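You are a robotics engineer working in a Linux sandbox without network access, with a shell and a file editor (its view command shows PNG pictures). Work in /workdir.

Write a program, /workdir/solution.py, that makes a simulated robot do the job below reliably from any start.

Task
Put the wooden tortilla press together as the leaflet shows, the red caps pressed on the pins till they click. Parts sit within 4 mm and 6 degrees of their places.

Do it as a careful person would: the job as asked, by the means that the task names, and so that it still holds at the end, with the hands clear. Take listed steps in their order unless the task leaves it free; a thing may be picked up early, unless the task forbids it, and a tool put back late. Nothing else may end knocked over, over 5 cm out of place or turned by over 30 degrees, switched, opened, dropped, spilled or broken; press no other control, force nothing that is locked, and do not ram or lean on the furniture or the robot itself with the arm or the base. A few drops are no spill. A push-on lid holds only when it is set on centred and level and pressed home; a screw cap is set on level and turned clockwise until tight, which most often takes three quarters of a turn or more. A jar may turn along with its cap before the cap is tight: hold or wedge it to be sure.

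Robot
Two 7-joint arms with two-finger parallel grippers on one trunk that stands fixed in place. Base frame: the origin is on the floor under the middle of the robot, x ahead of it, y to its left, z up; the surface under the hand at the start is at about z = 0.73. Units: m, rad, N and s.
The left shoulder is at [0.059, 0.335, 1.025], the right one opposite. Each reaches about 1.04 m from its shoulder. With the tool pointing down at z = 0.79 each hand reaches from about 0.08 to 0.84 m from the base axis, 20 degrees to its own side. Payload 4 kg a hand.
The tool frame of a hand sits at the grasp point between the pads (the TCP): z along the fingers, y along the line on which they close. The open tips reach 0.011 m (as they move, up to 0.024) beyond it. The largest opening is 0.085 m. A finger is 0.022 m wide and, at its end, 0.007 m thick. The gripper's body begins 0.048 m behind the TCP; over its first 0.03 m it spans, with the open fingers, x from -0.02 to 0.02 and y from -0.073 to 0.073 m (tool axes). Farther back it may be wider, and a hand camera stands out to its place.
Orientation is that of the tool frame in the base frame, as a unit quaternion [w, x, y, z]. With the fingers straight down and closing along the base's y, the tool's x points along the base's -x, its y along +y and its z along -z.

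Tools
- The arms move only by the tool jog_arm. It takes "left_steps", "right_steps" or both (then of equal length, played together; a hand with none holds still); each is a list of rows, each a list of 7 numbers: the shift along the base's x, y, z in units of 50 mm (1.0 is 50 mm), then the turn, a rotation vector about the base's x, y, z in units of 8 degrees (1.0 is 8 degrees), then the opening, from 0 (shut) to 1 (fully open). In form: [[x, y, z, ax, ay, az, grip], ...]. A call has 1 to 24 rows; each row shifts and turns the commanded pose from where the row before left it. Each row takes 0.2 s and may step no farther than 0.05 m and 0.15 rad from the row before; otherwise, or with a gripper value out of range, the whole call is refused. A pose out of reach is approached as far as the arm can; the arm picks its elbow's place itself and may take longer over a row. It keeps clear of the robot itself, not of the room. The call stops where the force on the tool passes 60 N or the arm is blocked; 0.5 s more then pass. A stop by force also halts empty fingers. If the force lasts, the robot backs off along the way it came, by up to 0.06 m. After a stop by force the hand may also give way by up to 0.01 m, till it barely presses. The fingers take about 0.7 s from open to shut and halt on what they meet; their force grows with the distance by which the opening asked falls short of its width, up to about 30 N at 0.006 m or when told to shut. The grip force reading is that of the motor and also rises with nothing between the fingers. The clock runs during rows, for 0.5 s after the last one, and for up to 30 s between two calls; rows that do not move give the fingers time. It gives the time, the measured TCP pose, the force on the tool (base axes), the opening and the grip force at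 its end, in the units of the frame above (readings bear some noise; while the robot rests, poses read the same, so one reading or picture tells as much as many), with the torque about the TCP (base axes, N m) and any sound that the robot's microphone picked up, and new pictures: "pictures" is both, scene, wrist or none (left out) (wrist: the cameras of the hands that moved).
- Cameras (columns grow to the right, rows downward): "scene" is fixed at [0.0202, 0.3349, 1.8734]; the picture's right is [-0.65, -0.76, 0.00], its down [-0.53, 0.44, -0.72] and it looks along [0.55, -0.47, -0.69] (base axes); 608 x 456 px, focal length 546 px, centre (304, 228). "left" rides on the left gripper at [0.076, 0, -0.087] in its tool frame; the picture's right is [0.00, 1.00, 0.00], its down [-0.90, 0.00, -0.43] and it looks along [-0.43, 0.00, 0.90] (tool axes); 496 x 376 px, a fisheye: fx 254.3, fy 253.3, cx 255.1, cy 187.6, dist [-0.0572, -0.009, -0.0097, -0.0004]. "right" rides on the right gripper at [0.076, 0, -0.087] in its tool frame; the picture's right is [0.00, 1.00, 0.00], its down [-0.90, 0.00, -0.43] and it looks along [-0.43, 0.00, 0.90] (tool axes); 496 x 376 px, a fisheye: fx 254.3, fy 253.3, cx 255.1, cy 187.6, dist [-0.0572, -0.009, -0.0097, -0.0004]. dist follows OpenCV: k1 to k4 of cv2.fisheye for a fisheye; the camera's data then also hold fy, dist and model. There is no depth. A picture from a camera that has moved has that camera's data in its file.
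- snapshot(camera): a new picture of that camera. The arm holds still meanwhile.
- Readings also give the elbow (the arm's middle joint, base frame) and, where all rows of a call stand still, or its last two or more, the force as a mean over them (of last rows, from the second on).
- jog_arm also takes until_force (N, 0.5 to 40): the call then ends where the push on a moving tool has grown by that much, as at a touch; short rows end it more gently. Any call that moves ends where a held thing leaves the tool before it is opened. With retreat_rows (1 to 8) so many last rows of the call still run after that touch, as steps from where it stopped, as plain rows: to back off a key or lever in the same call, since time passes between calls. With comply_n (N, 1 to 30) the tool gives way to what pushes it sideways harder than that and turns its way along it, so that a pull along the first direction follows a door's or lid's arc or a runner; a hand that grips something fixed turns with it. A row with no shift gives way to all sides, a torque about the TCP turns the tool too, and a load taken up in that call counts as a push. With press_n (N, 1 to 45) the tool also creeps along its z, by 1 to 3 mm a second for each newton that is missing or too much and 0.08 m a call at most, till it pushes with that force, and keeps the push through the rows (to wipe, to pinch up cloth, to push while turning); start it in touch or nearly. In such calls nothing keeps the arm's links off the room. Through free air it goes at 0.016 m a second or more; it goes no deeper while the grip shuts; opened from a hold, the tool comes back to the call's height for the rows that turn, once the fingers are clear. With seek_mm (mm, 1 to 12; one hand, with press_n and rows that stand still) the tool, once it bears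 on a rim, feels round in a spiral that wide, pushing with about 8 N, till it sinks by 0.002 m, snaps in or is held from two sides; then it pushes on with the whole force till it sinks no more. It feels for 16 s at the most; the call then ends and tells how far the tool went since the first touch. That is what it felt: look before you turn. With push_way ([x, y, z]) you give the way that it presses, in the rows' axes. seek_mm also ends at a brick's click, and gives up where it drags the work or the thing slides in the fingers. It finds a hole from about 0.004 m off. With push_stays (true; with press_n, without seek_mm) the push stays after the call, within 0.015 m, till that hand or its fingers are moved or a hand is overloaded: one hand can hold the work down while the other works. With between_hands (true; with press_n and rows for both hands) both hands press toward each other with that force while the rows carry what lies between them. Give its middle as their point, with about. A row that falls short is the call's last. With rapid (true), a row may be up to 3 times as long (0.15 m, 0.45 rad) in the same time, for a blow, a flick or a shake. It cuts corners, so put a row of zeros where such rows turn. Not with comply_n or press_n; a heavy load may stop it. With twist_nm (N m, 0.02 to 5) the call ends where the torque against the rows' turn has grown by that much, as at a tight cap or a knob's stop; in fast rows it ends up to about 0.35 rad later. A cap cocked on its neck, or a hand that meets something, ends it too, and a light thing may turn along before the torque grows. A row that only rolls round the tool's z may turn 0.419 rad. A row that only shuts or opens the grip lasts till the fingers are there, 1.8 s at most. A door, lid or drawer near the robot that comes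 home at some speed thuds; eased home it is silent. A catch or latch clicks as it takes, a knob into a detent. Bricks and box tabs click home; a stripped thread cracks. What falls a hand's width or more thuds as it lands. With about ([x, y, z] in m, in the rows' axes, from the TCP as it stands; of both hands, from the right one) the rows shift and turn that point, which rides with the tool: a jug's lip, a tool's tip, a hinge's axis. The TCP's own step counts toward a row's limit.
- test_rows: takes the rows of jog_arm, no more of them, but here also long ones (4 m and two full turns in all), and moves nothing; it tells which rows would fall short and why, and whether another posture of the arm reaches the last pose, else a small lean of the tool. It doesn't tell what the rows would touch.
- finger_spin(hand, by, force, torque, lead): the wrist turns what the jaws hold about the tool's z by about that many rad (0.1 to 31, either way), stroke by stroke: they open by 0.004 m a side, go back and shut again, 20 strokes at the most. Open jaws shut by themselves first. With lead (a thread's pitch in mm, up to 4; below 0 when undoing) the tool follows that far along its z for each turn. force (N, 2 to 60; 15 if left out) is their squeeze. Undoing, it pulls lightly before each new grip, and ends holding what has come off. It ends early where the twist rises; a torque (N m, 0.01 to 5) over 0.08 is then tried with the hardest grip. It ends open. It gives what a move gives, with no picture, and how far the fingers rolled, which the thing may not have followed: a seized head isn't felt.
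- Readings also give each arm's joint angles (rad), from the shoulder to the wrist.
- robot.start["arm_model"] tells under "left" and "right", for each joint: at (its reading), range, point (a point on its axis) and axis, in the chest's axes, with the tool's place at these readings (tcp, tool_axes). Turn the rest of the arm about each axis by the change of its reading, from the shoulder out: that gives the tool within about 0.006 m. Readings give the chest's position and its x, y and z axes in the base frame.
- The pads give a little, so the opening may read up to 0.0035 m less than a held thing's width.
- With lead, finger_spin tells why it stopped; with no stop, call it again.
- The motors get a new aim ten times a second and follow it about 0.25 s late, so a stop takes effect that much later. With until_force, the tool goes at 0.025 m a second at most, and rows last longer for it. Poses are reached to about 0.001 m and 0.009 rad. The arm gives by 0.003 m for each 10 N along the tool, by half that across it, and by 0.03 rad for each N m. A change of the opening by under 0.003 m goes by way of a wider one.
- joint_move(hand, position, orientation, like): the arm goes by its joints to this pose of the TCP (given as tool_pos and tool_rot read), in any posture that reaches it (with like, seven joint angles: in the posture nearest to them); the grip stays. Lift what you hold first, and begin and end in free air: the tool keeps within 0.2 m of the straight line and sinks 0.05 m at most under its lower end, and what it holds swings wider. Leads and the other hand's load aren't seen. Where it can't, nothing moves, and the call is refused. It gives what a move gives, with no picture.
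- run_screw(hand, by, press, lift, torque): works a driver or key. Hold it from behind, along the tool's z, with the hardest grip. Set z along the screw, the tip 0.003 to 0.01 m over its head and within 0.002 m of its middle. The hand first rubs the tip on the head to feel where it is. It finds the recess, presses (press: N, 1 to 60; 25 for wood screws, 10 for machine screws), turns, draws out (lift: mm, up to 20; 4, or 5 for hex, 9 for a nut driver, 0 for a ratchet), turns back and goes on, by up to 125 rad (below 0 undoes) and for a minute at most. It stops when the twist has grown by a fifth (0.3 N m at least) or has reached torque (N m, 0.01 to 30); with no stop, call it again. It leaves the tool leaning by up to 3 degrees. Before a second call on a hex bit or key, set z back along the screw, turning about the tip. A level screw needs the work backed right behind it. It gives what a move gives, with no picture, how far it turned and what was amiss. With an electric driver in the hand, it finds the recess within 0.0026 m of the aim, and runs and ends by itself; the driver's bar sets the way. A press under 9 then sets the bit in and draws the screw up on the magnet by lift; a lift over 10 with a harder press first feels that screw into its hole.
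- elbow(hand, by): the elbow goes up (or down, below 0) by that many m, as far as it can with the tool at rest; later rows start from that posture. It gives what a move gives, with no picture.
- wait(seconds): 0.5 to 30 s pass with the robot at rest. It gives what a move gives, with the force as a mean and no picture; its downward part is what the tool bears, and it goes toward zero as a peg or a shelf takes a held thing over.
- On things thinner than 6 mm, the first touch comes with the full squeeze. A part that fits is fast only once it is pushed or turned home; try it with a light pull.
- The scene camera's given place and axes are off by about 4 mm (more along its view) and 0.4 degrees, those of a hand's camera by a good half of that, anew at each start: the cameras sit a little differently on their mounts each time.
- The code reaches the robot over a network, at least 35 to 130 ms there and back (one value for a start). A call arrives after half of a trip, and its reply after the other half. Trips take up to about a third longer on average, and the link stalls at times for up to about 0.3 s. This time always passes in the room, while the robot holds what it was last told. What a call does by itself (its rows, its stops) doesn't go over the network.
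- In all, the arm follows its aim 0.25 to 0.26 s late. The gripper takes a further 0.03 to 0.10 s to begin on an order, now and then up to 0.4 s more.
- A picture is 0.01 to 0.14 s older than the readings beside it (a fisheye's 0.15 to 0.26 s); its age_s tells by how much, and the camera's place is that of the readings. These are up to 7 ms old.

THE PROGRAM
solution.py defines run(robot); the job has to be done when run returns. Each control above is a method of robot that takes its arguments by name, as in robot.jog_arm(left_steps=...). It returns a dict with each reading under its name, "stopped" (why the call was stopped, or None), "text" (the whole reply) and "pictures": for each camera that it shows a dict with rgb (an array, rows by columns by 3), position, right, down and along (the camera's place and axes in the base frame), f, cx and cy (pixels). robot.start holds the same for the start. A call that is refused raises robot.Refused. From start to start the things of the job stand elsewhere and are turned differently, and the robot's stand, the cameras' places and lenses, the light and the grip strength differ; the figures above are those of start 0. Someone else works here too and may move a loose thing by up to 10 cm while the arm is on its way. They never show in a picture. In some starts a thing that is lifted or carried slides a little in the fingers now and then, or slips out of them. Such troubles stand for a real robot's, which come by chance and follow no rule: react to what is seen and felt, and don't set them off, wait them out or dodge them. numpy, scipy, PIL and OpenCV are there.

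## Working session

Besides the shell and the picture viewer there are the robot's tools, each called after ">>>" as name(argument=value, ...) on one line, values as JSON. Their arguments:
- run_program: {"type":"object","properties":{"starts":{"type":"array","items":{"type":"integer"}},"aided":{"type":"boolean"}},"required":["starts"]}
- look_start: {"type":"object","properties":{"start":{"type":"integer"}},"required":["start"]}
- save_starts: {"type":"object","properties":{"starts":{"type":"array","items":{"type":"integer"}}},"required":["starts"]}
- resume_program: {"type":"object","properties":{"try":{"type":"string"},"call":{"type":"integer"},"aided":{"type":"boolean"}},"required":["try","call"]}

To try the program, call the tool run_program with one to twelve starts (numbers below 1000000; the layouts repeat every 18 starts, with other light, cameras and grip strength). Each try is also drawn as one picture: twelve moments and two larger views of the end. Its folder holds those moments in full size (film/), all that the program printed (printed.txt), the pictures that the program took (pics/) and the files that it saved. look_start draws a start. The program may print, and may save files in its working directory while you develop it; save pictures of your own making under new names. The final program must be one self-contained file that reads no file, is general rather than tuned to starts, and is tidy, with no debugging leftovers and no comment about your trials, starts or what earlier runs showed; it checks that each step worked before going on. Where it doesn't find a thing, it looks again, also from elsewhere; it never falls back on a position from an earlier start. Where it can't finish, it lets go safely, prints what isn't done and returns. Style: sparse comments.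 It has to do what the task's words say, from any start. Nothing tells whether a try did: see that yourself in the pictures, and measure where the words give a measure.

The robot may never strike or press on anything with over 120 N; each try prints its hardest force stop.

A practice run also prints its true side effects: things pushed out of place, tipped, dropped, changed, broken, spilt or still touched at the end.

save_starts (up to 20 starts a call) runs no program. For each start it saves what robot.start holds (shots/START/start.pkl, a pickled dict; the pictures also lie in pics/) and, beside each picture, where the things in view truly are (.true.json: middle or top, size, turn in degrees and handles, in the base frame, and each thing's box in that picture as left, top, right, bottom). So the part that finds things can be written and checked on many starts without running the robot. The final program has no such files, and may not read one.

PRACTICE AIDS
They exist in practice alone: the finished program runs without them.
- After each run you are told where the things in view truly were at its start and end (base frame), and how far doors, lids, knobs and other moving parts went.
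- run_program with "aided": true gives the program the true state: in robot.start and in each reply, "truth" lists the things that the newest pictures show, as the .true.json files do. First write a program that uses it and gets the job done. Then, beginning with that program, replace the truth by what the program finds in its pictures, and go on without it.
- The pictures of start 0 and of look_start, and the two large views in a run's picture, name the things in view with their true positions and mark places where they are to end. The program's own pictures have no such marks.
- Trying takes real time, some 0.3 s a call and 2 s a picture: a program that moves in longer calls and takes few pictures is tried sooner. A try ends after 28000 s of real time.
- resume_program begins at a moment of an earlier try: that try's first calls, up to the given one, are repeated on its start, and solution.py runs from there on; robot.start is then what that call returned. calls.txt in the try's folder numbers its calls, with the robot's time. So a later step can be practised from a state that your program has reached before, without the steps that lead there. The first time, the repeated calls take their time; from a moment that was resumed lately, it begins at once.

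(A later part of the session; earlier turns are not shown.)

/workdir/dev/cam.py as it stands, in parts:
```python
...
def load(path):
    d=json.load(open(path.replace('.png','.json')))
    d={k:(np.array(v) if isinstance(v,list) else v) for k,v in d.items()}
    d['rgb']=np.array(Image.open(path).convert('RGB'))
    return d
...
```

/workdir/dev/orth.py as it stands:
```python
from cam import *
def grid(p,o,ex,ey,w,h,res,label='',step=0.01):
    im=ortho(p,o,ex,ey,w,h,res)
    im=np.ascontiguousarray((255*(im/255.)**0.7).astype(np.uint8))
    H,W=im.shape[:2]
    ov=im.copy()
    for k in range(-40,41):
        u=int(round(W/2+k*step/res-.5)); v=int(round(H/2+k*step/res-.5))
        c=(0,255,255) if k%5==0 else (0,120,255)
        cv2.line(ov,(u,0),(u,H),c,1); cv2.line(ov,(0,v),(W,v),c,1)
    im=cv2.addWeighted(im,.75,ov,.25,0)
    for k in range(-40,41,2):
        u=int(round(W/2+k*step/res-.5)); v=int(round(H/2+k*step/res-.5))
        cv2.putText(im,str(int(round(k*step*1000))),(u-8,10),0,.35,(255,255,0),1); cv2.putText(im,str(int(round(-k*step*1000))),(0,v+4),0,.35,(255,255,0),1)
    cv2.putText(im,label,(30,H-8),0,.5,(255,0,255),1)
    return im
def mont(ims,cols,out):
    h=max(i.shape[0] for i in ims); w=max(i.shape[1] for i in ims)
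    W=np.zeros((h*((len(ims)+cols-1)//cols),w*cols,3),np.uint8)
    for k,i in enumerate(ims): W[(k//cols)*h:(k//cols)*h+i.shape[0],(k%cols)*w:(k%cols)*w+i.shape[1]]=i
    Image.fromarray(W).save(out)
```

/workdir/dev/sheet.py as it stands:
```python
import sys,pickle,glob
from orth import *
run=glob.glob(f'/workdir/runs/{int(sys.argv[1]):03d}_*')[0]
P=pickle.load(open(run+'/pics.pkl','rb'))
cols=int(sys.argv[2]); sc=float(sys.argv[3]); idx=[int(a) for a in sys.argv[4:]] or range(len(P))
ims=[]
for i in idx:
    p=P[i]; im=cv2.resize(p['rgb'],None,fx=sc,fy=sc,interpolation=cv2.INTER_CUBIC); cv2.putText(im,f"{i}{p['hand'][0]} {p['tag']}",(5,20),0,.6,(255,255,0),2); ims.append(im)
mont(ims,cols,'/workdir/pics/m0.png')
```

>>> run_program(starts=[12,30,48,66,31,49], aided=true)

```text
start 12: the program ran to its end; ended at 162 s after 103 calls; force stops 0; side effects: none; picture: runs/010_start12/film.png
truly, at the start (base frame, m): wooden press base middle [0.607, 0.064, 0.797], turned -90.0 degrees; wooden press lid middle [0.521, 0.359, 0.765], turned 60.0 degrees; iron saddle middle [0.701, 0.181, 0.752], turned -98.0 degrees; dark press lever middle [0.61, -0.081, 0.762], turned -90.0 degrees; hinge pin middle [0.693, -0.197, 0.762], turned -5.0 degrees; hinge pin middle [0.633, -0.198, 0.762], turned -5.0 degrees; red pin cap middle [0.563, -0.196, 0.762], turned 0.0 degrees; red pin cap middle [0.503, -0.196, 0.762], turned 0.0 degrees; white prep board middle [0.607, 0.064, 0.746], turned -90.0 degrees; dial middle [0.54, -0.61, 0.948], turned to 0.0 degrees (shut 0.0, open 355.0); kitchen timer middle [0.54, -0.61, 0.917], turned -100.0 degrees
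truly, at the end (base frame, m): wooden press base middle [0.568, 0.068, 0.797], turned -90.0 degrees; wooden press lid middle [0.521, 0.359, 0.765], turned 60.0 degrees; iron saddle middle [0.701, 0.18, 0.752], turned -98.0 degrees; dark press lever middle [0.607, -0.08, 0.762], turned -90.0 degrees; hinge pin middle [0.691, -0.197, 0.762], turned 3.0 degrees; hinge pin middle [0.631, -0.197, 0.762], turned 176.0 degrees; red pin cap middle [0.56, -0.195, 0.762], turned 0.0 degrees; red pin cap middle [0.5, -0.197, 0.762], turned 1.0 degrees; dial middle [0.54, -0.61, 0.948], turned to 0.0 degrees (shut 0.0, open 355.0); kitchen timer middle [0.54, -0.61, 0.917], turned -100.0 degrees
truly, parts that move: dial turns from 0 (shut) to 355 (open) degrees: 0 at the start, 0 to 0 on the way, 0 at the end
lid ok
STOP stopped in row 2 (left hand): the force on the tool changed by as much as was asked; the commanded pose now lies on the row's line, as far along as the tool got
   # ["stopped in row 2 (left hand): the force on the tool changed by as much as was asked; the commanded pose now lies on the row's line, as far along as the tool got"]
pin ok
STOP stopped in row 2 (right hand): the force on the tool changed by as much as was asked; the commanded pose now lies on the row's line, as far along as the tool got
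   # ["stopped in row 2 (right hand): the force on the tool changed by as much as was asked; the commanded pose now lies on the row's line, as far along as the tool got"]
cap ok [1.3s h30 d[ 0.  1. -2.] tilt 90 w0.0215]
STOP stopped in row 2 (right hand): the force on the tool changed by as much as was asked; the commanded pose now lies on the row's line, as far along as the tool got
   # ["stopped in row 2 (right hand): the force on the tool changed by as much as was asked; the commanded pose now lies on the row's line, as far along as the tool got"]
MOVED hover saddle 103.0 base [array([0.606, 0.065, 0.797])] [0.568 0.068 0.797] -90.0 0
saddle ok
STOP stopped in row 3 (left hand): the force on the tool changed by as much as was asked; the commanded pose now lies on the row's line, as far along as the tool got
   # ["stopped in row 3 (left hand): the force on the tool changed by as much as was asked; the commanded pose now lies on the row's line, as far along as the tool got"]
lever LOST [13.9s h19 d[  0.   0. -19.] tilt 0 w0.0138]
  lies {'name': 'dark press lever', 'centre': [0.607, -0.08, 0.762], 'size': [0.028, 0.266, 0.033], 'yaw': -90.0, 'tilt': 0, 'foot_top_z': [0.745, 0.778]}
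STOP stopped in row 1 (right hand): the held thing left the tool; the commanded pose is now the measured one
   # ['stopped in row 1 (right hand): the held thing left the tool; the commanded pose is now the measured one']

start 30: the program ran to its end; ended at 167 s after 103 calls; force stops 0; side effects: none; picture: runs/010_start30/film.png
truly, at the start (base frame, m): wooden press base middle [0.607, 0.064, 0.797], turned -90.0 degrees; wooden press lid middle [0.521, 0.359, 0.765], turned 60.0 degrees; iron saddle middle [0.701, 0.181, 0.752], turned -98.0 degrees; dark press lever middle [0.61, -0.081, 0.762], turned -90.0 degrees; hinge pin middle [0.693, -0.197, 0.762], turned -5.0 degrees; hinge pin middle [0.633, -0.198, 0.762], turned -5.0 degrees; red pin cap middle [0.563, -0.196, 0.762], turned 0.0 degrees; red pin cap middle [0.503, -0.196, 0.762], turned 0.0 degrees; white prep board middle [0.607, 0.064, 0.746], turned -90.0 degrees; dial middle [0.54, -0.61, 0.948], turned to 0.0 degrees (shut 0.0, open 355.0)
truly, at the end (base frame, m): wooden press base middle [0.567, 0.033, 0.797], turned -87.0 degrees; wooden press lid middle [0.522, 0.36, 0.765], turned 60.0 degrees; iron saddle middle [0.702, 0.182, 0.752], turned -98.0 degrees; dark press lever middle [0.609, -0.08, 0.762], turned -90.0 degrees; hinge pin middle [0.693, -0.198, 0.762], turned 175.0 degrees; hinge pin middle [0.633, -0.198, 0.762], turned 179.0 degrees; red pin cap middle [0.562, -0.196, 0.762], turned 0.0 degrees; red pin cap middle [0.503, -0.196, 0.762], turned 0.0 degrees; dial middle [0.54, -0.61, 0.948], turned to 0.0 degrees (shut 0.0, open 355.0); kitchen timer middle [0.54, -0.61, 0.917], turned -100.0 degrees
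truly, parts that move: dial turns from 0 (shut) to 355 (open) degrees: 0 at the start, 0 to 0 on the way, 0 at the end
lid ok
STOP stopped in row 2 (left hand): the force on the tool changed by as much as was asked; the commanded pose now lies on the row's line, as far along as the tool got
   # ["stopped in row 2 (left hand): the force on the tool changed by as much as was asked; the commanded pose now lies on the row's line, as far along as the tool got"]
pin ok
STOP stopped in row 3 (right hand): the force on the tool changed by as much as was asked; the commanded pose now lies on the row's line, as far along as the tool got
   # ["stopped in row 3 (right hand): the force on the tool changed by as much as was asked; the commanded pose now lies on the row's line, as far along as the tool got"]
cap ok
STOP stopped in row 3 (right hand): the force on the tool changed by as much as was asked; the commanded pose now lies on the row's line, as far along as the tool got
   # ["stopped in row 3 (right hand): the force on the tool changed by as much as was asked; the commanded pose now lies on the row's line, as far along as the tool got"]
MOVED hover saddle 106.0 base [array([0.607, 0.064, 0.797])] [0.567 0.033 0.797] -87.0 0
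saddle ok
STOP stopped in row 3 (left hand): the force on the tool changed by as much as was asked; the commanded pose now lies on the row's line, as far along as the tool got
   # ["stopped in row 3 (left hand): the force on the tool changed by as much as was asked; the commanded pose now lies on the row's line, as far along as the tool got"]
STOP stopped in row 3 (right hand): the force on the tool changed by as much as was asked; the commanded pose now lies on the row's line, as far along as the tool got
   # ["stopped in row 3 (right hand): the force on the tool changed by as much as was asked; the commanded pose now lies on the row's line, as far along as the tool got"]
lever ok
STOP stopped in row 1 (right hand): the force on the tool changed by as much as was asked; the commanded pose now lies on the row's line, as far along as the tool got
   # ["stopped in row 1 (right hand): the force on the tool changed by as much as was asked; the commanded pose now lies on the row's line, as far along as the tool got"]

start 48: the program ran to its end; ended at 157 s after 92 calls; force stops 0; side effects: none; picture: runs/010_start48/film.png
truly, at the start (base frame, m): wooden press base middle [0.607, 0.064, 0.797], turned -90.0 degrees; wooden press lid middle [0.521, 0.359, 0.765], turned 60.0 degrees; iron saddle middle [0.701, 0.181, 0.752], turned -98.0 degrees; dark press lever middle [0.61, -0.081, 0.762], turned -90.0 degrees; hinge pin middle [0.693, -0.197, 0.762], turned -5.0 degrees; hinge pin middle [0.633, -0.198, 0.762], turned -5.0 degrees; red pin cap middle [0.563, -0.196, 0.762], turned 0.0 degrees; red pin cap middle [0.503, -0.196, 0.762], turned 0.0 degrees; white prep board middle [0.607, 0.064, 0.746], turned -90.0 degrees; dial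 middle [0.54, -0.61, 0.948], turned to 0.0 degrees (shut 0.0, open 355.0); kitchen timer middle [0.54, -0.61, 0.917], turned -100.0 degrees
truly, at the end (base frame, m): wooden press base middle [0.604, 0.065, 0.797], turned -90.0 degrees; wooden press lid middle [0.518, 0.36, 0.765], turned 59.0 degrees; iron saddle middle [0.698, 0.176, 0.752], turned -101.0 degrees; dark press lever middle [0.605, -0.08, 0.762], turned -90.0 degrees; hinge pin middle [0.687, -0.198, 0.762], turned 1.0 degrees; hinge pin middle [0.627, -0.197, 0.762], turned -1.0 degrees; red pin cap middle [0.557, -0.195, 0.762], turned 0.0 degrees; red pin cap middle [0.498, -0.197, 0.762], turned 0.0 degrees; dial middle [0.54, -0.61, 0.948], turned to 0.0 degrees (shut 0.0, open 355.0); kitchen timer middle [0.54, -0.61, 0.917], turned -100.0 degrees
truly, parts that move: dial turns from 0 (shut) to 355 (open) degrees: 0 at the start, 0 to 0 on the way, 0 at the end
lid ok
STOP stopped in row 3 (left hand): the force on the tool changed by as much as was asked; the commanded pose now lies on the row's line, as far along as the tool got
   # ["stopped in row 3 (left hand): the force on the tool changed by as much as was asked; the commanded pose now lies on the row's line, as far along as the tool got"]
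pin ok
STOP stopped in row 2 (right hand): the force on the tool changed by as much as was asked; the commanded pose now lies on the row's line, as far along as the tool got
   # ["stopped in row 2 (right hand): the force on the tool changed by as much as was asked; the commanded pose now lies on the row's line, as far along as the tool got"]
MOVED carry cap 84.3 lever [array([ 0.61 , -0.081,  0.762])] [ 0.605 -0.08   0.762] -90.0 0
MOVED carry cap 84.3 pin [array([ 0.693, -0.197,  0.762]), array([ 0.633, -0.197,  0.762])] [ 0.687 -0.198  0.762] 1.0 90
MOVED carry cap 84.3 pin [array([ 0.693, -0.197,  0.762]), array([ 0.633, -0.197,  0.762])] [ 0.627 -0.197  0.762] 0.0 90
cap ok [1.2s h29 d[-0.  0. -5.] tilt 90 w0.0215]
STOP stopped in row 1 (right hand): the force on the tool changed by as much as was asked; the commanded pose now lies on the row's line, as far along as the tool got
   # ["stopped in row 1 (right hand): the force on the tool changed by as much as was asked; the commanded pose now lies on the row's line, as far along as the tool got"]
STOP stopped in row 1 (left hand): the force on the tool changed by as much as was asked; the commanded pose now lies on the row's line, as far along as the tool got
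   # ["stopped in row 1 (left hand): the force on the tool changed by as much as was asked; the commanded pose now lies on the row's line, as far along as the tool got"]
saddle LOST [1.2s h44 d[  1.  -1. -28.] tilt 0 w0.0]
  lies {'name': 'iron saddle', 'centre': [0.698, 0.176, 0.752], 'size': [0.028, 0.056, 0.02], 'yaw': -101.0, 'tilt': 0, 'foot_top_z': [0.742, 0.762]}
lever ok
STOP stopped in row 3 (right hand): the force on the tool changed by as much as was asked; the commanded pose now lies on the row's line, as far along as the tool got
   # ["stopped in row 3 (right hand): the force on the tool changed by as much as was asked; the commanded pose now lies on the row's line, as far along as the tool got"]

start 66: the program ran to its end; ended at 145 s after 89 calls; force stops 0; side effects: none; picture: runs/010_start66/film.png
truly, at the start (base frame, m): wooden press base middle [0.607, 0.064, 0.797], turned -90.0 degrees; wooden press lid middle [0.521, 0.359, 0.765], turned 60.0 degrees; iron saddle middle [0.701, 0.181, 0.752], turned -98.0 degrees; dark press lever middle [0.61, -0.081, 0.762], turned -90.0 degrees; hinge pin middle [0.693, -0.197, 0.762], turned -5.0 degrees; hinge pin middle [0.633, -0.198, 0.762], turned -5.0 degrees; red pin cap middle [0.563, -0.196, 0.762], turned 0.0 degrees; red pin cap middle [0.503, -0.196, 0.762], turned 0.0 degrees; dial middle [0.54, -0.61, 0.948], turned to 0.0 degrees (shut 0.0, open 355.0); white prep board middle [0.607, 0.064, 0.746], turned -90.0 degrees; kitchen timer middle [0.54, -0.61, 0.917], turned -100.0 degrees
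truly, at the end (base frame, m): wooden press base middle [0.607, 0.064, 0.797], turned -90.0 degrees; wooden press lid middle [0.459, 0.361, 0.765], turned 60.0 degrees; iron saddle middle [0.701, 0.181, 0.752], turned -98.0 degrees; dark press lever middle [0.61, -0.081, 0.762], turned -90.0 degrees; hinge pin middle [0.693, -0.197, 0.762], turned 70.0 degrees; hinge pin middle [0.634, -0.198, 0.762], turned -180.0 degrees; red pin cap middle [0.563, -0.196, 0.762], turned 0.0 degrees; red pin cap middle [0.503, -0.196, 0.762], turned 1.0 degrees; dial middle [0.54, -0.61, 0.948], turned to 0.0 degrees (shut 0.0, open 355.0); kitchen timer middle [0.54, -0.61, 0.917], turned -100.0 degrees
truly, parts that move: dial turns from 0 (shut) to 355 (open) degrees: 0 at the start, 0 to 0 on the way, 0 at the end
   # ['heard: thud']
lid LOST [10.6s h121 d[ -22.    1. -121.] tilt 0 w0.0]
  lies {'name': 'wooden press lid', 'centre': [0.459, 0.361, 0.765], 'size': [0.156, 0.21, 0.046], 'yaw': 60.0, 'tilt': 0, 'foot_top_z': [0.742, 0.788]}
STOP stopped in row 1 (left hand): the held thing left the tool; the commanded pose is now the measured one
   # ['stopped in row 1 (left hand): the held thing left the tool; the commanded pose is now the measured one']
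pin ok
STOP stopped in row 3 (right hand): the force on the tool changed by as much as was asked; the commanded pose now lies on the row's line, as far along as the tool got
   # ["stopped in row 3 (right hand): the force on the tool changed by as much as was asked; the commanded pose now lies on the row's line, as far along as the tool got"]
cap ok
STOP stopped in row 2 (right hand): the force on the tool changed by as much as was asked; the commanded pose now lies on the row's line, as far along as the tool got
   # ["stopped in row 2 (right hand): the force on the tool changed by as much as was asked; the commanded pose now lies on the row's line, as far along as the tool got"]
STOP stopped in row 1 (left hand): the force on the tool changed by as much as was asked; the commanded pose now lies on the row's line, as far along as the tool got
   # ["stopped in row 1 (left hand): the force on the tool changed by as much as was asked; the commanded pose now lies on the row's line, as far along as the tool got"]
STOP stopped in row 3 (left hand): the held thing left the tool; the commanded pose is now the measured one
   # ['stopped in row 3 (left hand): the held thing left the tool; the commanded pose is now the measured one']
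saddle LOST [0.9s h22 d[ 1. -1. -6.] tilt 0 w0.0003]
  lies {'name': 'iron saddle', 'centre': [0.701, 0.181, 0.752], 'size': [0.028, 0.056, 0.02], 'yaw': -98.0, 'tilt': 0, 'foot_top_z': [0.742, 0.762]}
lever ok
STOP stopped in row 3 (right hand): the force on the tool changed by as much as was asked; the commanded pose now lies on the row's line, as far along as the tool got
   # ["stopped in row 3 (right hand): the force on the tool changed by as much as was asked; the commanded pose now lies on the row's line, as far along as the tool got"]

start 31: the program ran to its end; ended at 163 s after 103 calls; force stops 0; side effects: none; picture: runs/010_start31/film.png
truly, at the start (base frame, m): wooden press base middle [0.605, 0.049, 0.797], turned -89.0 degrees; wooden press lid middle [0.594, 0.392, 0.765], turned -25.0 degrees; iron saddle middle [0.471, 0.188, 0.752], turned 140.0 degrees; dark press lever middle [0.608, -0.096, 0.762], turned -89.0 degrees; hinge pin middle [0.693, -0.212, 0.762], turned -5.0 degrees; hinge pin middle [0.633, -0.213, 0.762], turned -5.0 degrees; red pin cap middle [0.562, -0.212, 0.762], turned 1.0 degrees; red pin cap middle [0.502, -0.212, 0.762], turned 1.0 degrees; white prep board middle [0.605, 0.049, 0.746], turned -89.0 degrees; dial middle [0.54, -0.66, 0.948], turned to 0.0 degrees (shut 0.0, open 355.0); kitchen timer middle [0.54, -0.66, 0.917], turned -100.0 degrees
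truly, at the end (base frame, m): wooden press base middle [0.605, 0.049, 0.797], turned -89.0 degrees; wooden press lid middle [0.593, 0.392, 0.765], turned -25.0 degrees; iron saddle middle [0.47, 0.188, 0.752], turned 140.0 degrees; dark press lever middle [0.607, -0.096, 0.762], turned -89.0 degrees; hinge pin middle [0.693, -0.212, 0.762], turned 174.0 degrees; hinge pin middle [0.632, -0.212, 0.762], turned 179.0 degrees; red pin cap middle [0.562, -0.212, 0.762], turned 1.0 degrees; red pin cap middle [0.502, -0.212, 0.762], turned 2.0 degrees; dial middle [0.54, -0.66, 0.948], turned to 0.0 degrees (shut 0.0, open 355.0); kitchen timer middle [0.54, -0.66, 0.917], turned -100.0 degrees
truly, parts that move: dial turns from 0 (shut) to 355 (open) degrees: 0 at the start, 0 to 0 on the way, 0 at the end
lid ok
STOP stopped in row 2 (left hand): the force on the tool changed by as much as was asked; the commanded pose now lies on the row's line, as far along as the tool got
   # ["stopped in row 2 (left hand): the force on the tool changed by as much as was asked; the commanded pose now lies on the row's line, as far along as the tool got"]
pin ok
STOP stopped in row 3 (right hand): the force on the tool changed by as much as was asked; the commanded pose now lies on the row's line, as far along as the tool got
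   # ["stopped in row 3 (right hand): the force on the tool changed by as much as was asked; the commanded pose now lies on the row's line, as far along as the tool got"]
cap ok
STOP stopped in row 2 (right hand): the force on the tool changed by as much as was asked; the commanded pose now lies on the row's line, as far along as the tool got
   # ["stopped in row 2 (right hand): the force on the tool changed by as much as was asked; the commanded pose now lies on the row's line, as far along as the tool got"]
saddle ok
STOP stopped in row 3 (left hand): the force on the tool changed by as much as was asked; the commanded pose now lies on the row's line, as far along as the tool got
   # ["stopped in row 3 (left hand): the force on the tool changed by as much as was asked; the commanded pose now lies on the row's line, as far along as the tool got"]
lever ok
STOP stopped in row 2 (right hand): the force on the tool changed by as much as was asked; the commanded pose now lies on the row's line, as far along as the tool got
   # ["stopped in row 2 (right hand): the force on the tool changed by as much as was asked; the commanded pose now lies on the row's line, as far along as the tool got"]

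start 49: the program ran to its end; ended at 162 s after 103 calls; force stops 0; side effects: none; picture: runs/010_start49/film.png
truly, at the start (base frame, m): wooden press base middle [0.605, 0.049, 0.797], turned -89.0 degrees; wooden press lid middle [0.594, 0.392, 0.765], turned -25.0 degrees; iron saddle middle [0.471, 0.188, 0.752], turned 140.0 degrees; dark press lever middle [0.608, -0.096, 0.762], turned -89.0 degrees; hinge pin middle [0.693, -0.212, 0.762], turned -5.0 degrees; hinge pin middle [0.633, -0.213, 0.762], turned -5.0 degrees; red pin cap middle [0.562, -0.212, 0.762], turned 1.0 degrees; red pin cap middle [0.502, -0.212, 0.762], turned 1.0 degrees; white prep board middle [0.605, 0.049, 0.746], turned -89.0 degrees
truly, at the end (base frame, m): wooden press base middle [0.602, 0.05, 0.797], turned -90.0 degrees; wooden press lid middle [0.596, 0.394, 0.765], turned -26.0 degrees; iron saddle middle [0.47, 0.191, 0.752], turned 139.0 degrees; dark press lever middle [0.604, -0.094, 0.762], turned -90.0 degrees; hinge pin middle [0.688, -0.212, 0.762], turned 0.0 degrees; hinge pin middle [0.628, -0.212, 0.762], turned 0.0 degrees; red pin cap middle [0.558, -0.21, 0.762], turned 1.0 degrees; red pin cap middle [0.499, -0.212, 0.762], turned 5.0 degrees; dial middle [0.54, -0.66, 0.948], turned to 0.0 degrees (shut 0.0, open 355.0); kitchen timer middle [0.54, -0.66, 0.917], turned -100.0 degrees
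truly, parts that move: dial turns from 0 (shut) to 355 (open) degrees: 0 at the start, 0 to 0 on the way, 0 at the end
lid ok
STOP stopped in row 3 (left hand): the force on the tool changed by as much as was asked; the commanded pose now lies on the row's line, as far along as the tool got
   # ["stopped in row 3 (left hand): the force on the tool changed by as much as was asked; the commanded pose now lies on the row's line, as far along as the tool got"]
pin ok
STOP stopped in row 3 (right hand): the force on the tool changed by as much as was asked; the commanded pose now lies on the row's line, as far along as the tool got
   # ["stopped in row 3 (right hand): the force on the tool changed by as much as was asked; the commanded pose now lies on the row's line, as far along as the tool got"]
MOVED carry cap 82.5 pin [array([ 0.693, -0.212,  0.762]), array([ 0.633, -0.212,  0.762])] [ 0.688 -0.212  0.762] 1.0 90
MOVED carry cap 82.5 pin [array([ 0.693, -0.212,  0.762]), array([ 0.633, -0.212,  0.762])] [ 0.628 -0.212  0.762] 1.0 90
cap ok [1.1s h32 d[ 1.  0. -3.] tilt 89 w0.0216]
STOP stopped in row 1 (right hand): the force on the tool changed by as much as was asked; the commanded pose now lies on the row's line, as far along as the tool got
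   # ["stopped in row 1 (right hand): the force on the tool changed by as much as was asked; the commanded pose now lies on the row's line, as far along as the tool got"]
saddle ok
lever ok
```

```bash
cd /workdir; for d in runs/01[0-5]*; do echo == $d; cut -c1-420 $d/printed.txt; done
```

```text
== runs/010_start12
lid ok
STOP stopped in row 2 (left hand): the force on the tool changed by as much as was asked; the commanded pose now lies on the row's line, as far along as the tool got
   # ["stopped in row 2 (left hand): the force on the tool changed by as much as was asked; the commanded pose now lies on the row's line, as far along as the tool got"]
pin ok
STOP stopped in row 2 (right hand): the force on the tool changed by as much as was asked; the commanded pose now lies on the row's line, as far along as the tool got
   # ["stopped in row 2 (right hand): the force on the tool changed by as much as was asked; the commanded pose now lies on the row's line, as far along as the tool got"]
cap ok [1.3s h30 d[ 0.  1. -2.] tilt 90 w0.0215]
STOP stopped in row 2 (right hand): the force on the tool changed by as much as was asked; the commanded pose now lies on the row's line, as far along as the tool got
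   # ["stopped in row 2 (right hand): the force on the tool changed by as much as was asked; the commanded pose now lies on the row's line, as far along as the tool got"]
MOVED hover saddle 103.0 base [array([0.606, 0.065, 0.797])] [0.568 0.068 0.797] -90.0 0
saddle ok
STOP stopped in row 3 (left hand): the force on the tool changed by as much as was asked; the commanded pose now lies on the row's line, as far along as the tool got
   # ["stopped in row 3 (left hand): the force on the tool changed by as much as was asked; the commanded pose now lies on the row's line, as far along as the tool got"]
lever LOST [13.9s h19 d[  0.   0. -19.] tilt 0 w0.0138]
  lies {'name': 'dark press lever', 'centre': [0.607, -0.08, 0.762], 'size': [0.028, 0.266, 0.033], 'yaw': -90.0, 'tilt': 0, 'foot_top_z': [0.745, 0.778]}
STOP stopped in row 1 (right hand): the held thing left the tool; the commanded pose is now the measured one
   # ['stopped in row 1 (right hand): the held thing left the tool; the commanded pose is now the measured one']
== runs/010_start30
lid ok
STOP stopped in row 2 (left hand): the force on the tool changed by as much as was asked; the commanded pose now lies on the row's line, as far along as the tool got
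   # ["stopped in row 2 (left hand): the force on the tool changed by as much as was asked; the commanded pose now lies on the row's line, as far along as the tool got"]
pin ok
STOP stopped in row 3 (right hand): the force on the tool changed by as much as was asked; the commanded pose now lies on the row's line, as far along as the tool got
   # ["stopped in row 3 (right hand): the force on the tool changed by as much as was asked; the commanded pose now lies on the row's line, as far along as the tool got"]
cap ok
STOP stopped in row 3 (right hand): the force on the tool changed by as much as was asked; the commanded pose now lies on the row's line, as far along as the tool got
   # ["stopped in row 3 (right hand): the force on the tool changed by as much as was asked; the commanded pose now lies on the row's line, as far along as the tool got"]
MOVED hover saddle 106.0 base [array([0.607, 0.064, 0.797])] [0.567 0.033 0.797] -87.0 0
saddle ok
STOP stopped in row 3 (left hand): the force on the tool changed by as much as was asked; the commanded pose now lies on the row's line, as far along as the tool got
   # ["stopped in row 3 (left hand): the force on the tool changed by as much as was asked; the commanded pose now lies on the row's line, as far along as the tool got"]
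STOP stopped in row 3 (right hand): the force on the tool changed by as much as was asked; the commanded pose now lies on the row's line, as far along as the tool got
   # ["stopped in row 3 (right hand): the force on the tool changed by as much as was asked; the commanded pose now lies on the row's line, as far along as the tool got"]
lever ok
STOP stopped in row 1 (right hand): the force on the tool changed by as much as was asked; the commanded pose now lies on the row's line, as far along as the tool got
   # ["stopped in row 1 (right hand): the force on the tool changed by as much as was asked; the commanded pose now lies on the row's line, as far along as the tool got"]
== runs/010_start31
lid ok
STOP stopped in row 2 (left hand): the force on the tool changed by as much as was asked; the commanded pose now lies on the row's line, as far along as the tool got
   # ["stopped in row 2 (left hand): the force on the tool changed by as much as was asked; the commanded pose now lies on the row's line, as far along as the tool got"]
pin ok
STOP stopped in row 3 (right hand): the force on the tool changed by as much as was asked; the commanded pose now lies on the row's line, as far along as the tool got
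   # ["stopped in row 3 (right hand): the force on the tool changed by as much as was asked; the commanded pose now lies on the row's line, as far along as the tool got"]
cap ok
STOP stopped in row 2 (right hand): the force on the tool changed by as much as was asked; the commanded pose now lies on the row's line, as far along as the tool got
   # ["stopped in row 2 (right hand): the force on the tool changed by as much as was asked; the commanded pose now lies on the row's line, as far along as the tool got"]
saddle ok
STOP stopped in row 3 (left hand): the force on the tool changed by as much as was asked; the commanded pose now lies on the row's line, as far along as the tool got
   # ["stopped in row 3 (left hand): the force on the tool changed by as much as was asked; the commanded pose now lies on the row's line, as far along as the tool got"]
lever ok
STOP stopped in row 2 (right hand): the force on the tool changed by as much as was asked; the commanded pose now lies on the row's line, as far along as the tool got
   # ["stopped in row 2 (right hand): the force on the tool changed by as much as was asked; the commanded pose now lies on the row's line, as far along as the tool got"]
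== runs/010_start48
lid ok
STOP stopped in row 3 (left hand): the force on the tool changed by as much as was asked; the commanded pose now lies on the row's line, as far along as the tool got
   # ["stopped in row 3 (left hand): the force on the tool changed by as much as was asked; the commanded pose now lies on the row's line, as far along as the tool got"]
pin ok
STOP stopped in row 2 (right hand): the force on the tool changed by as much as was asked; the commanded pose now lies on the row's line, as far along as the tool got
   # ["stopped in row 2 (right hand): the force on the tool changed by as much as was asked; the commanded pose now lies on the row's line, as far along as the tool got"]
MOVED carry cap 84.3 lever [array([ 0.61 , -0.081,  0.762])] [ 0.605 -0.08   0.762] -90.0 0
MOVED carry cap 84.3 pin [array([ 0.693, -0.197,  0.762]), array([ 0.633, -0.197,  0.762])] [ 0.687 -0.198  0.762] 1.0 90
MOVED carry cap 84.3 pin [array([ 0.693, -0.197,  0.762]), array([ 0.633, -0.197,  0.762])] [ 0.627 -0.197  0.762] 0.0 90
cap ok [1.2s h29 d[-0.  0. -5.] tilt 90 w0.0215]
STOP stopped in row 1 (right hand): the force on the tool changed by as much as was asked; the commanded pose now lies on the row's line, as far along as the tool got
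   # ["stopped in row 1 (right hand): the force on the tool changed by as much as was asked; the commanded pose now lies on the row's line, as far along as the tool got"]
STOP stopped in row 1 (left hand): the force on the tool changed by as much as was asked; the commanded pose now lies on the row's line, as far along as the tool got
   # ["stopped in row 1 (left hand): the force on the tool changed by as much as was asked; the commanded pose now lies on the row's line, as far along as the tool got"]
saddle LOST [1.2s h44 d[  1.  -1. -28.] tilt 0 w0.0]
  lies {'name': 'iron saddle', 'centre': [0.698, 0.176, 0.752], 'size': [0.028, 0.056, 0.02], 'yaw': -101.0, 'tilt': 0, 'foot_top_z': [0.742, 0.762]}
lever ok
STOP stopped in row 3 (right hand): the force on the tool changed by as much as was asked; the commanded pose now lies on the row's line, as far along as the tool got
   # ["stopped in row 3 (right hand): the force on the tool changed by as much as was asked; the commanded pose now lies on the row's line, as far along as the tool got"]
== runs/010_start49
lid ok
STOP stopped in row 3 (left hand): the force on the tool changed by as much as was asked; the commanded pose now lies on the row's line, as far along as the tool got
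   # ["stopped in row 3 (left hand): the force on the tool changed by as much as was asked; the commanded pose now lies on the row's line, as far along as the tool got"]
pin ok
STOP stopped in row 3 (right hand): the force on the tool changed by as much as was asked; the commanded pose now lies on the row's line, as far along as the tool got
   # ["stopped in row 3 (right hand): the force on the tool changed by as much as was asked; the commanded pose now lies on the row's line, as far along as the tool got"]
MOVED carry cap 82.5 pin [array([ 0.693, -0.212,  0.762]), array([ 0.633, -0.212,  0.762])] [ 0.688 -0.212  0.762] 1.0 90
MOVED carry cap 82.5 pin [array([ 0.693, -0.212,  0.762]), array([ 0.633, -0.212,  0.762])] [ 0.628 -0.212  0.762] 1.0 90
cap ok [1.1s h32 d[ 1.  0. -3.] tilt 89 w0.0216]
STOP stopped in row 1 (right hand): the force on the tool changed by as much as was asked; the commanded pose now lies on the row's line, as far along as the tool got
   # ["stopped in row 1 (right hand): the force on the tool changed by as much as was asked; the commanded pose now lies on the row's line, as far along as the tool got"]
saddle ok
lever ok
== runs/010_start66
   # ['heard: thud']
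lid LOST [10.6s h121 d[ -22.    1. -121.] tilt 0 w0.0]
  lies {'name': 'wooden press lid', 'centre': [0.459, 0.361, 0.765], 'size': [0.156, 0.21, 0.046], 'yaw': 60.0, 'tilt': 0, 'foot_top_z': [0.742, 0.788]}
STOP stopped in row 1 (left hand): the held thing left the tool; the commanded pose is now the measured one
   # ['stopped in row 1 (left hand): the held thing left the tool; the commanded pose is now the measured one']
pin ok
STOP stopped in row 3 (right hand): the force on the tool changed by as much as was asked; the commanded pose now lies on the row's line, as far along as the tool got
   # ["stopped in row 3 (right hand): the force on the tool changed by as much as was asked; the commanded pose now lies on the row's line, as far along as the tool got"]
cap ok
STOP stopped in row 2 (right hand): the force on the tool changed by as much as was asked; the commanded pose now lies on the row's line, as far along as the tool got
   # ["stopped in row 2 (right hand): the force on the tool changed by as much as was asked; the commanded pose now lies on the row's line, as far along as the tool got"]
STOP stopped in row 1 (left hand): the force on the tool changed by as much as was asked; the commanded pose now lies on the row's line, as far along as the tool got
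   # ["stopped in row 1 (left hand): the force on the tool changed by as much as was asked; the commanded pose now lies on the row's line, as far along as the tool got"]
STOP stopped in row 3 (left hand): the held thing left the tool; the commanded pose is now the measured one
   # ['stopped in row 3 (left hand): the held thing left the tool; the commanded pose is now the measured one']
saddle LOST [0.9s h22 d[ 1. -1. -6.] tilt 0 w0.0003]
  lies {'name': 'iron saddle', 'centre': [0.701, 0.181, 0.752], 'size': [0.028, 0.056, 0.02], 'yaw': -98.0, 'tilt': 0, 'foot_top_z': [0.742, 0.762]}
lever ok
STOP stopped in row 3 (right hand): the force on the tool changed by as much as was asked; the commanded pose now lies on the row's line, as far along as the tool got
   # ["stopped in row 3 (right hand): the force on the tool changed by as much as was asked; the commanded pose now lies on the row's line, as far along as the tool got"]
```

```bash
cd /workdir/dev; df -h /workdir | tail -1; python - <<'EOF'
import pickle,numpy as np
O,D,E=pickle.load(open('c5.pkl','rb'))[:3]
print({k:round(float(v),1) for k,v in D.items()})
print({k:np.round(np.r_[v[:3]*1e3,np.degrees(v[3:])],1).tolist() for k,v in O.items()})
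st=pickle.load(open('../shots/0/start.pkl','rb'))
print(st['arm_model']['right']['range'],st['arm_model']['left']['range'])
print({k:(v if k!='rgb' else v.shape) for k,v in st['pictures']['left'].items()})
P=pickle.load(open('../runs/005_start12/pics.pkl','rb')); print([(i,p['hand'][0],p['tag']) for i,p in enumerate(P)])
for s in range(0,18,3):
    st=pickle.load(open(f'../shots/{s}/start.pkl','rb')); p=st['pictures']['left']; print(st['chest position'],st['left_tool_pos'],st['right_tool_pos'],p['f'],p['cx'],p['rgb'].shape)
EOF
python sheet.py 8 2 1.5 1 7 0 5
```

```text
/dev/vda        252G  1.6G   80G   2% /
{'px': 84.5, 'py': 84.5, 'pz': 26.9, 'sz': 26.9, 'ex': 139.4, 'fy': 29.7, 'dz': 28.1, 'dr': 70.0, 'hx': 114.9, 'hz': 45.4, 'hb': 48.7, 'tx': 115.0, 'tz': 94.4, 'tb': 98.0, 'bx': 132.9, 'gy': 14.8, 'ey': 30.0, 'er': 16.4, 'hr': 4.5, 'tf': 77.9, 'lx': 77.5, 'ly': 77.5, 'lz': 18.5, 'r0': 59.5, 'ry': 13.7, 'rz': 33.1, 'kx': 114.6, 'kz': 17.1, 'kr': 16.5, 'nz': 2.8, 'khr': 4.5, 'g0': -0.6, 'g1': 29.8, 'vy': 13.8, 'vr': 16.4, 'v1': 164.2, 'vb': 10.6, 'vt': 11.2, 'v2': 249.0, 'wy': 13.4, 'wz': 7.6, 'vh': 4.5, 'sx': 27.8, 'sy': 13.7, 'sh': 19.9, 'so': 15.0, 'sr': 4.6, 'cl': 23.3, 'cr': 10.7, 'ch': 4.1, 'nl': 23.3, 'nr': 10.9, 'ns': 72.8, 'nq': 2.1, 'b0': 4.3}
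{'base': [607.1, 64.1, 742.0, 0.2, 0.0, -0.0], 'lid': [543.6, 345.7, 742.0, 149.6, 0.0, -0.0], 'lever': [492.7, -81.5, 762.1, 0.3, 0.0, -0.0], 'saddle': [700.4, 180.5, 742.0, -7.7, 0.0, -0.0], 'cap0': [562.4, -183.9, 762.1, -89.6, 0.0, 0.0], 'cap1': [502.5, -184.2, 762.1, -89.8, 0.0, 0.0]}
[[-3.05433, 3.05433], [-2.19911, 2.19911], [-3.05433, 3.05433], [0.03491, 2.53073], [-3.05433, 3.05433], [-2.04204, 2.04204], [-3.05433, 3.05433]] [[-3.05433, 3.05433], [-2.19911, 2.19911], [-3.05433, 3.05433], [0.03491, 2.53073], [-3.05433, 3.05433], [-2.04204, 2.04204], [-3.05433, 3.05433]]
{'position': array([0.435 , 0.1875, 1.1256]), 'right': array([ 7.e-04,  1.e+00, -1.e-04]), 'down': array([ 9.019e-01, -6.000e-04,  4.320e-01]), 'along': array([ 4.320e-01, -3.000e-04, -9.019e-01]), 'f': 254.3, 'cx': 255.1, 'cy': 187.6, 'fy': 253.3, 'dist': array([-0.0572, -0.009 , -0.0097, -0.0004]), 'model': 'fisheye', 'age_s': 0.179, 'rgb': (376, 496, 3)}
[(0, 'r', 'base'), (1, 'r', 'base'), (2, 'r', 'base'), (3, 'r', 'base'), (4, 'r', 'base'), (5, 'r', 'base'), (6, 'r', 'base'), (7, 'r', 'base'), (8, 'r', 'base'), (9, 'r', 'base'), (10, 'r', 'base'), (11, 'r', 'base'), (12, 'r', 'base'), (13, 'r', 'lever'), (14, 'r', 'lever'), (15, 'r', 'lever'), (16, 'r', 'lever'), (17, 'r', 'lever'), (18, 'r', 'lever'), (19, 'r', 'lever'), (20, 'r', 'lever'), (21, 'r', 'pins'), (22, 'r', 'pins'), (23, 'r', 'pins'), (24, 'r', 'pins'), (25, 'r', 'pins'), (26, 'r', 'pins'), (27, 'r', 'pins'), (28, 'r', 'pins'), (29, 'l', 'base'), (30, 'l', 'base'), (31, 'l', 'base'), (32, 'l', 'base'), (33, 'l', 'base'), (34, 'l', 'lid'), (35, 'l', 'lid'), (36, 'l', 'lid'), (37, 'l', 'lid'), (38, 'l', 'lid'), (39, 'l', 'lid'), (40, 'l', 'lid'), (41, 'l', 'lid'), (42, 'l', 'lid'), (43, 'l', 'saddle'), (44, 'l', 'saddle')]
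[-0.0, -0.0001, 1.0249] [0.5099, 0.1877, 1.0374] [0.4873, -0.241, 1.0597] 254.3 255.1 (376, 496, 3)
[0.0, -0.0002, 1.0248] [0.5008, 0.2113, 1.0533] [0.4955, -0.2239, 1.0054] 254.3 255.1 (376, 496, 3)
[0.0, -0.0001, 1.0247] [0.5138, 0.1776, 1.027] [0.4002, -0.2265, 1.1044] 254.3 255.1 (376, 496, 3)
[0.0001, -0.0, 1.0249] [0.5263, 0.1348, 0.9971] [0.556, -0.4185, 1.0004] 254.3 255.1 (376, 496, 3)
[0.0001, -0.0001, 1.0247] [0.5119, 0.1823, 1.0179] [0.4922, -0.2304, 1.0592] 254.3 255.1 (376, 496, 3)
[-0.0002, -0.0001, 1.0251] [0.4581, 0.2923, 1.0658] [0.4247, -0.1763, 1.0776] 254.3 255.1 (376, 496, 3)
```

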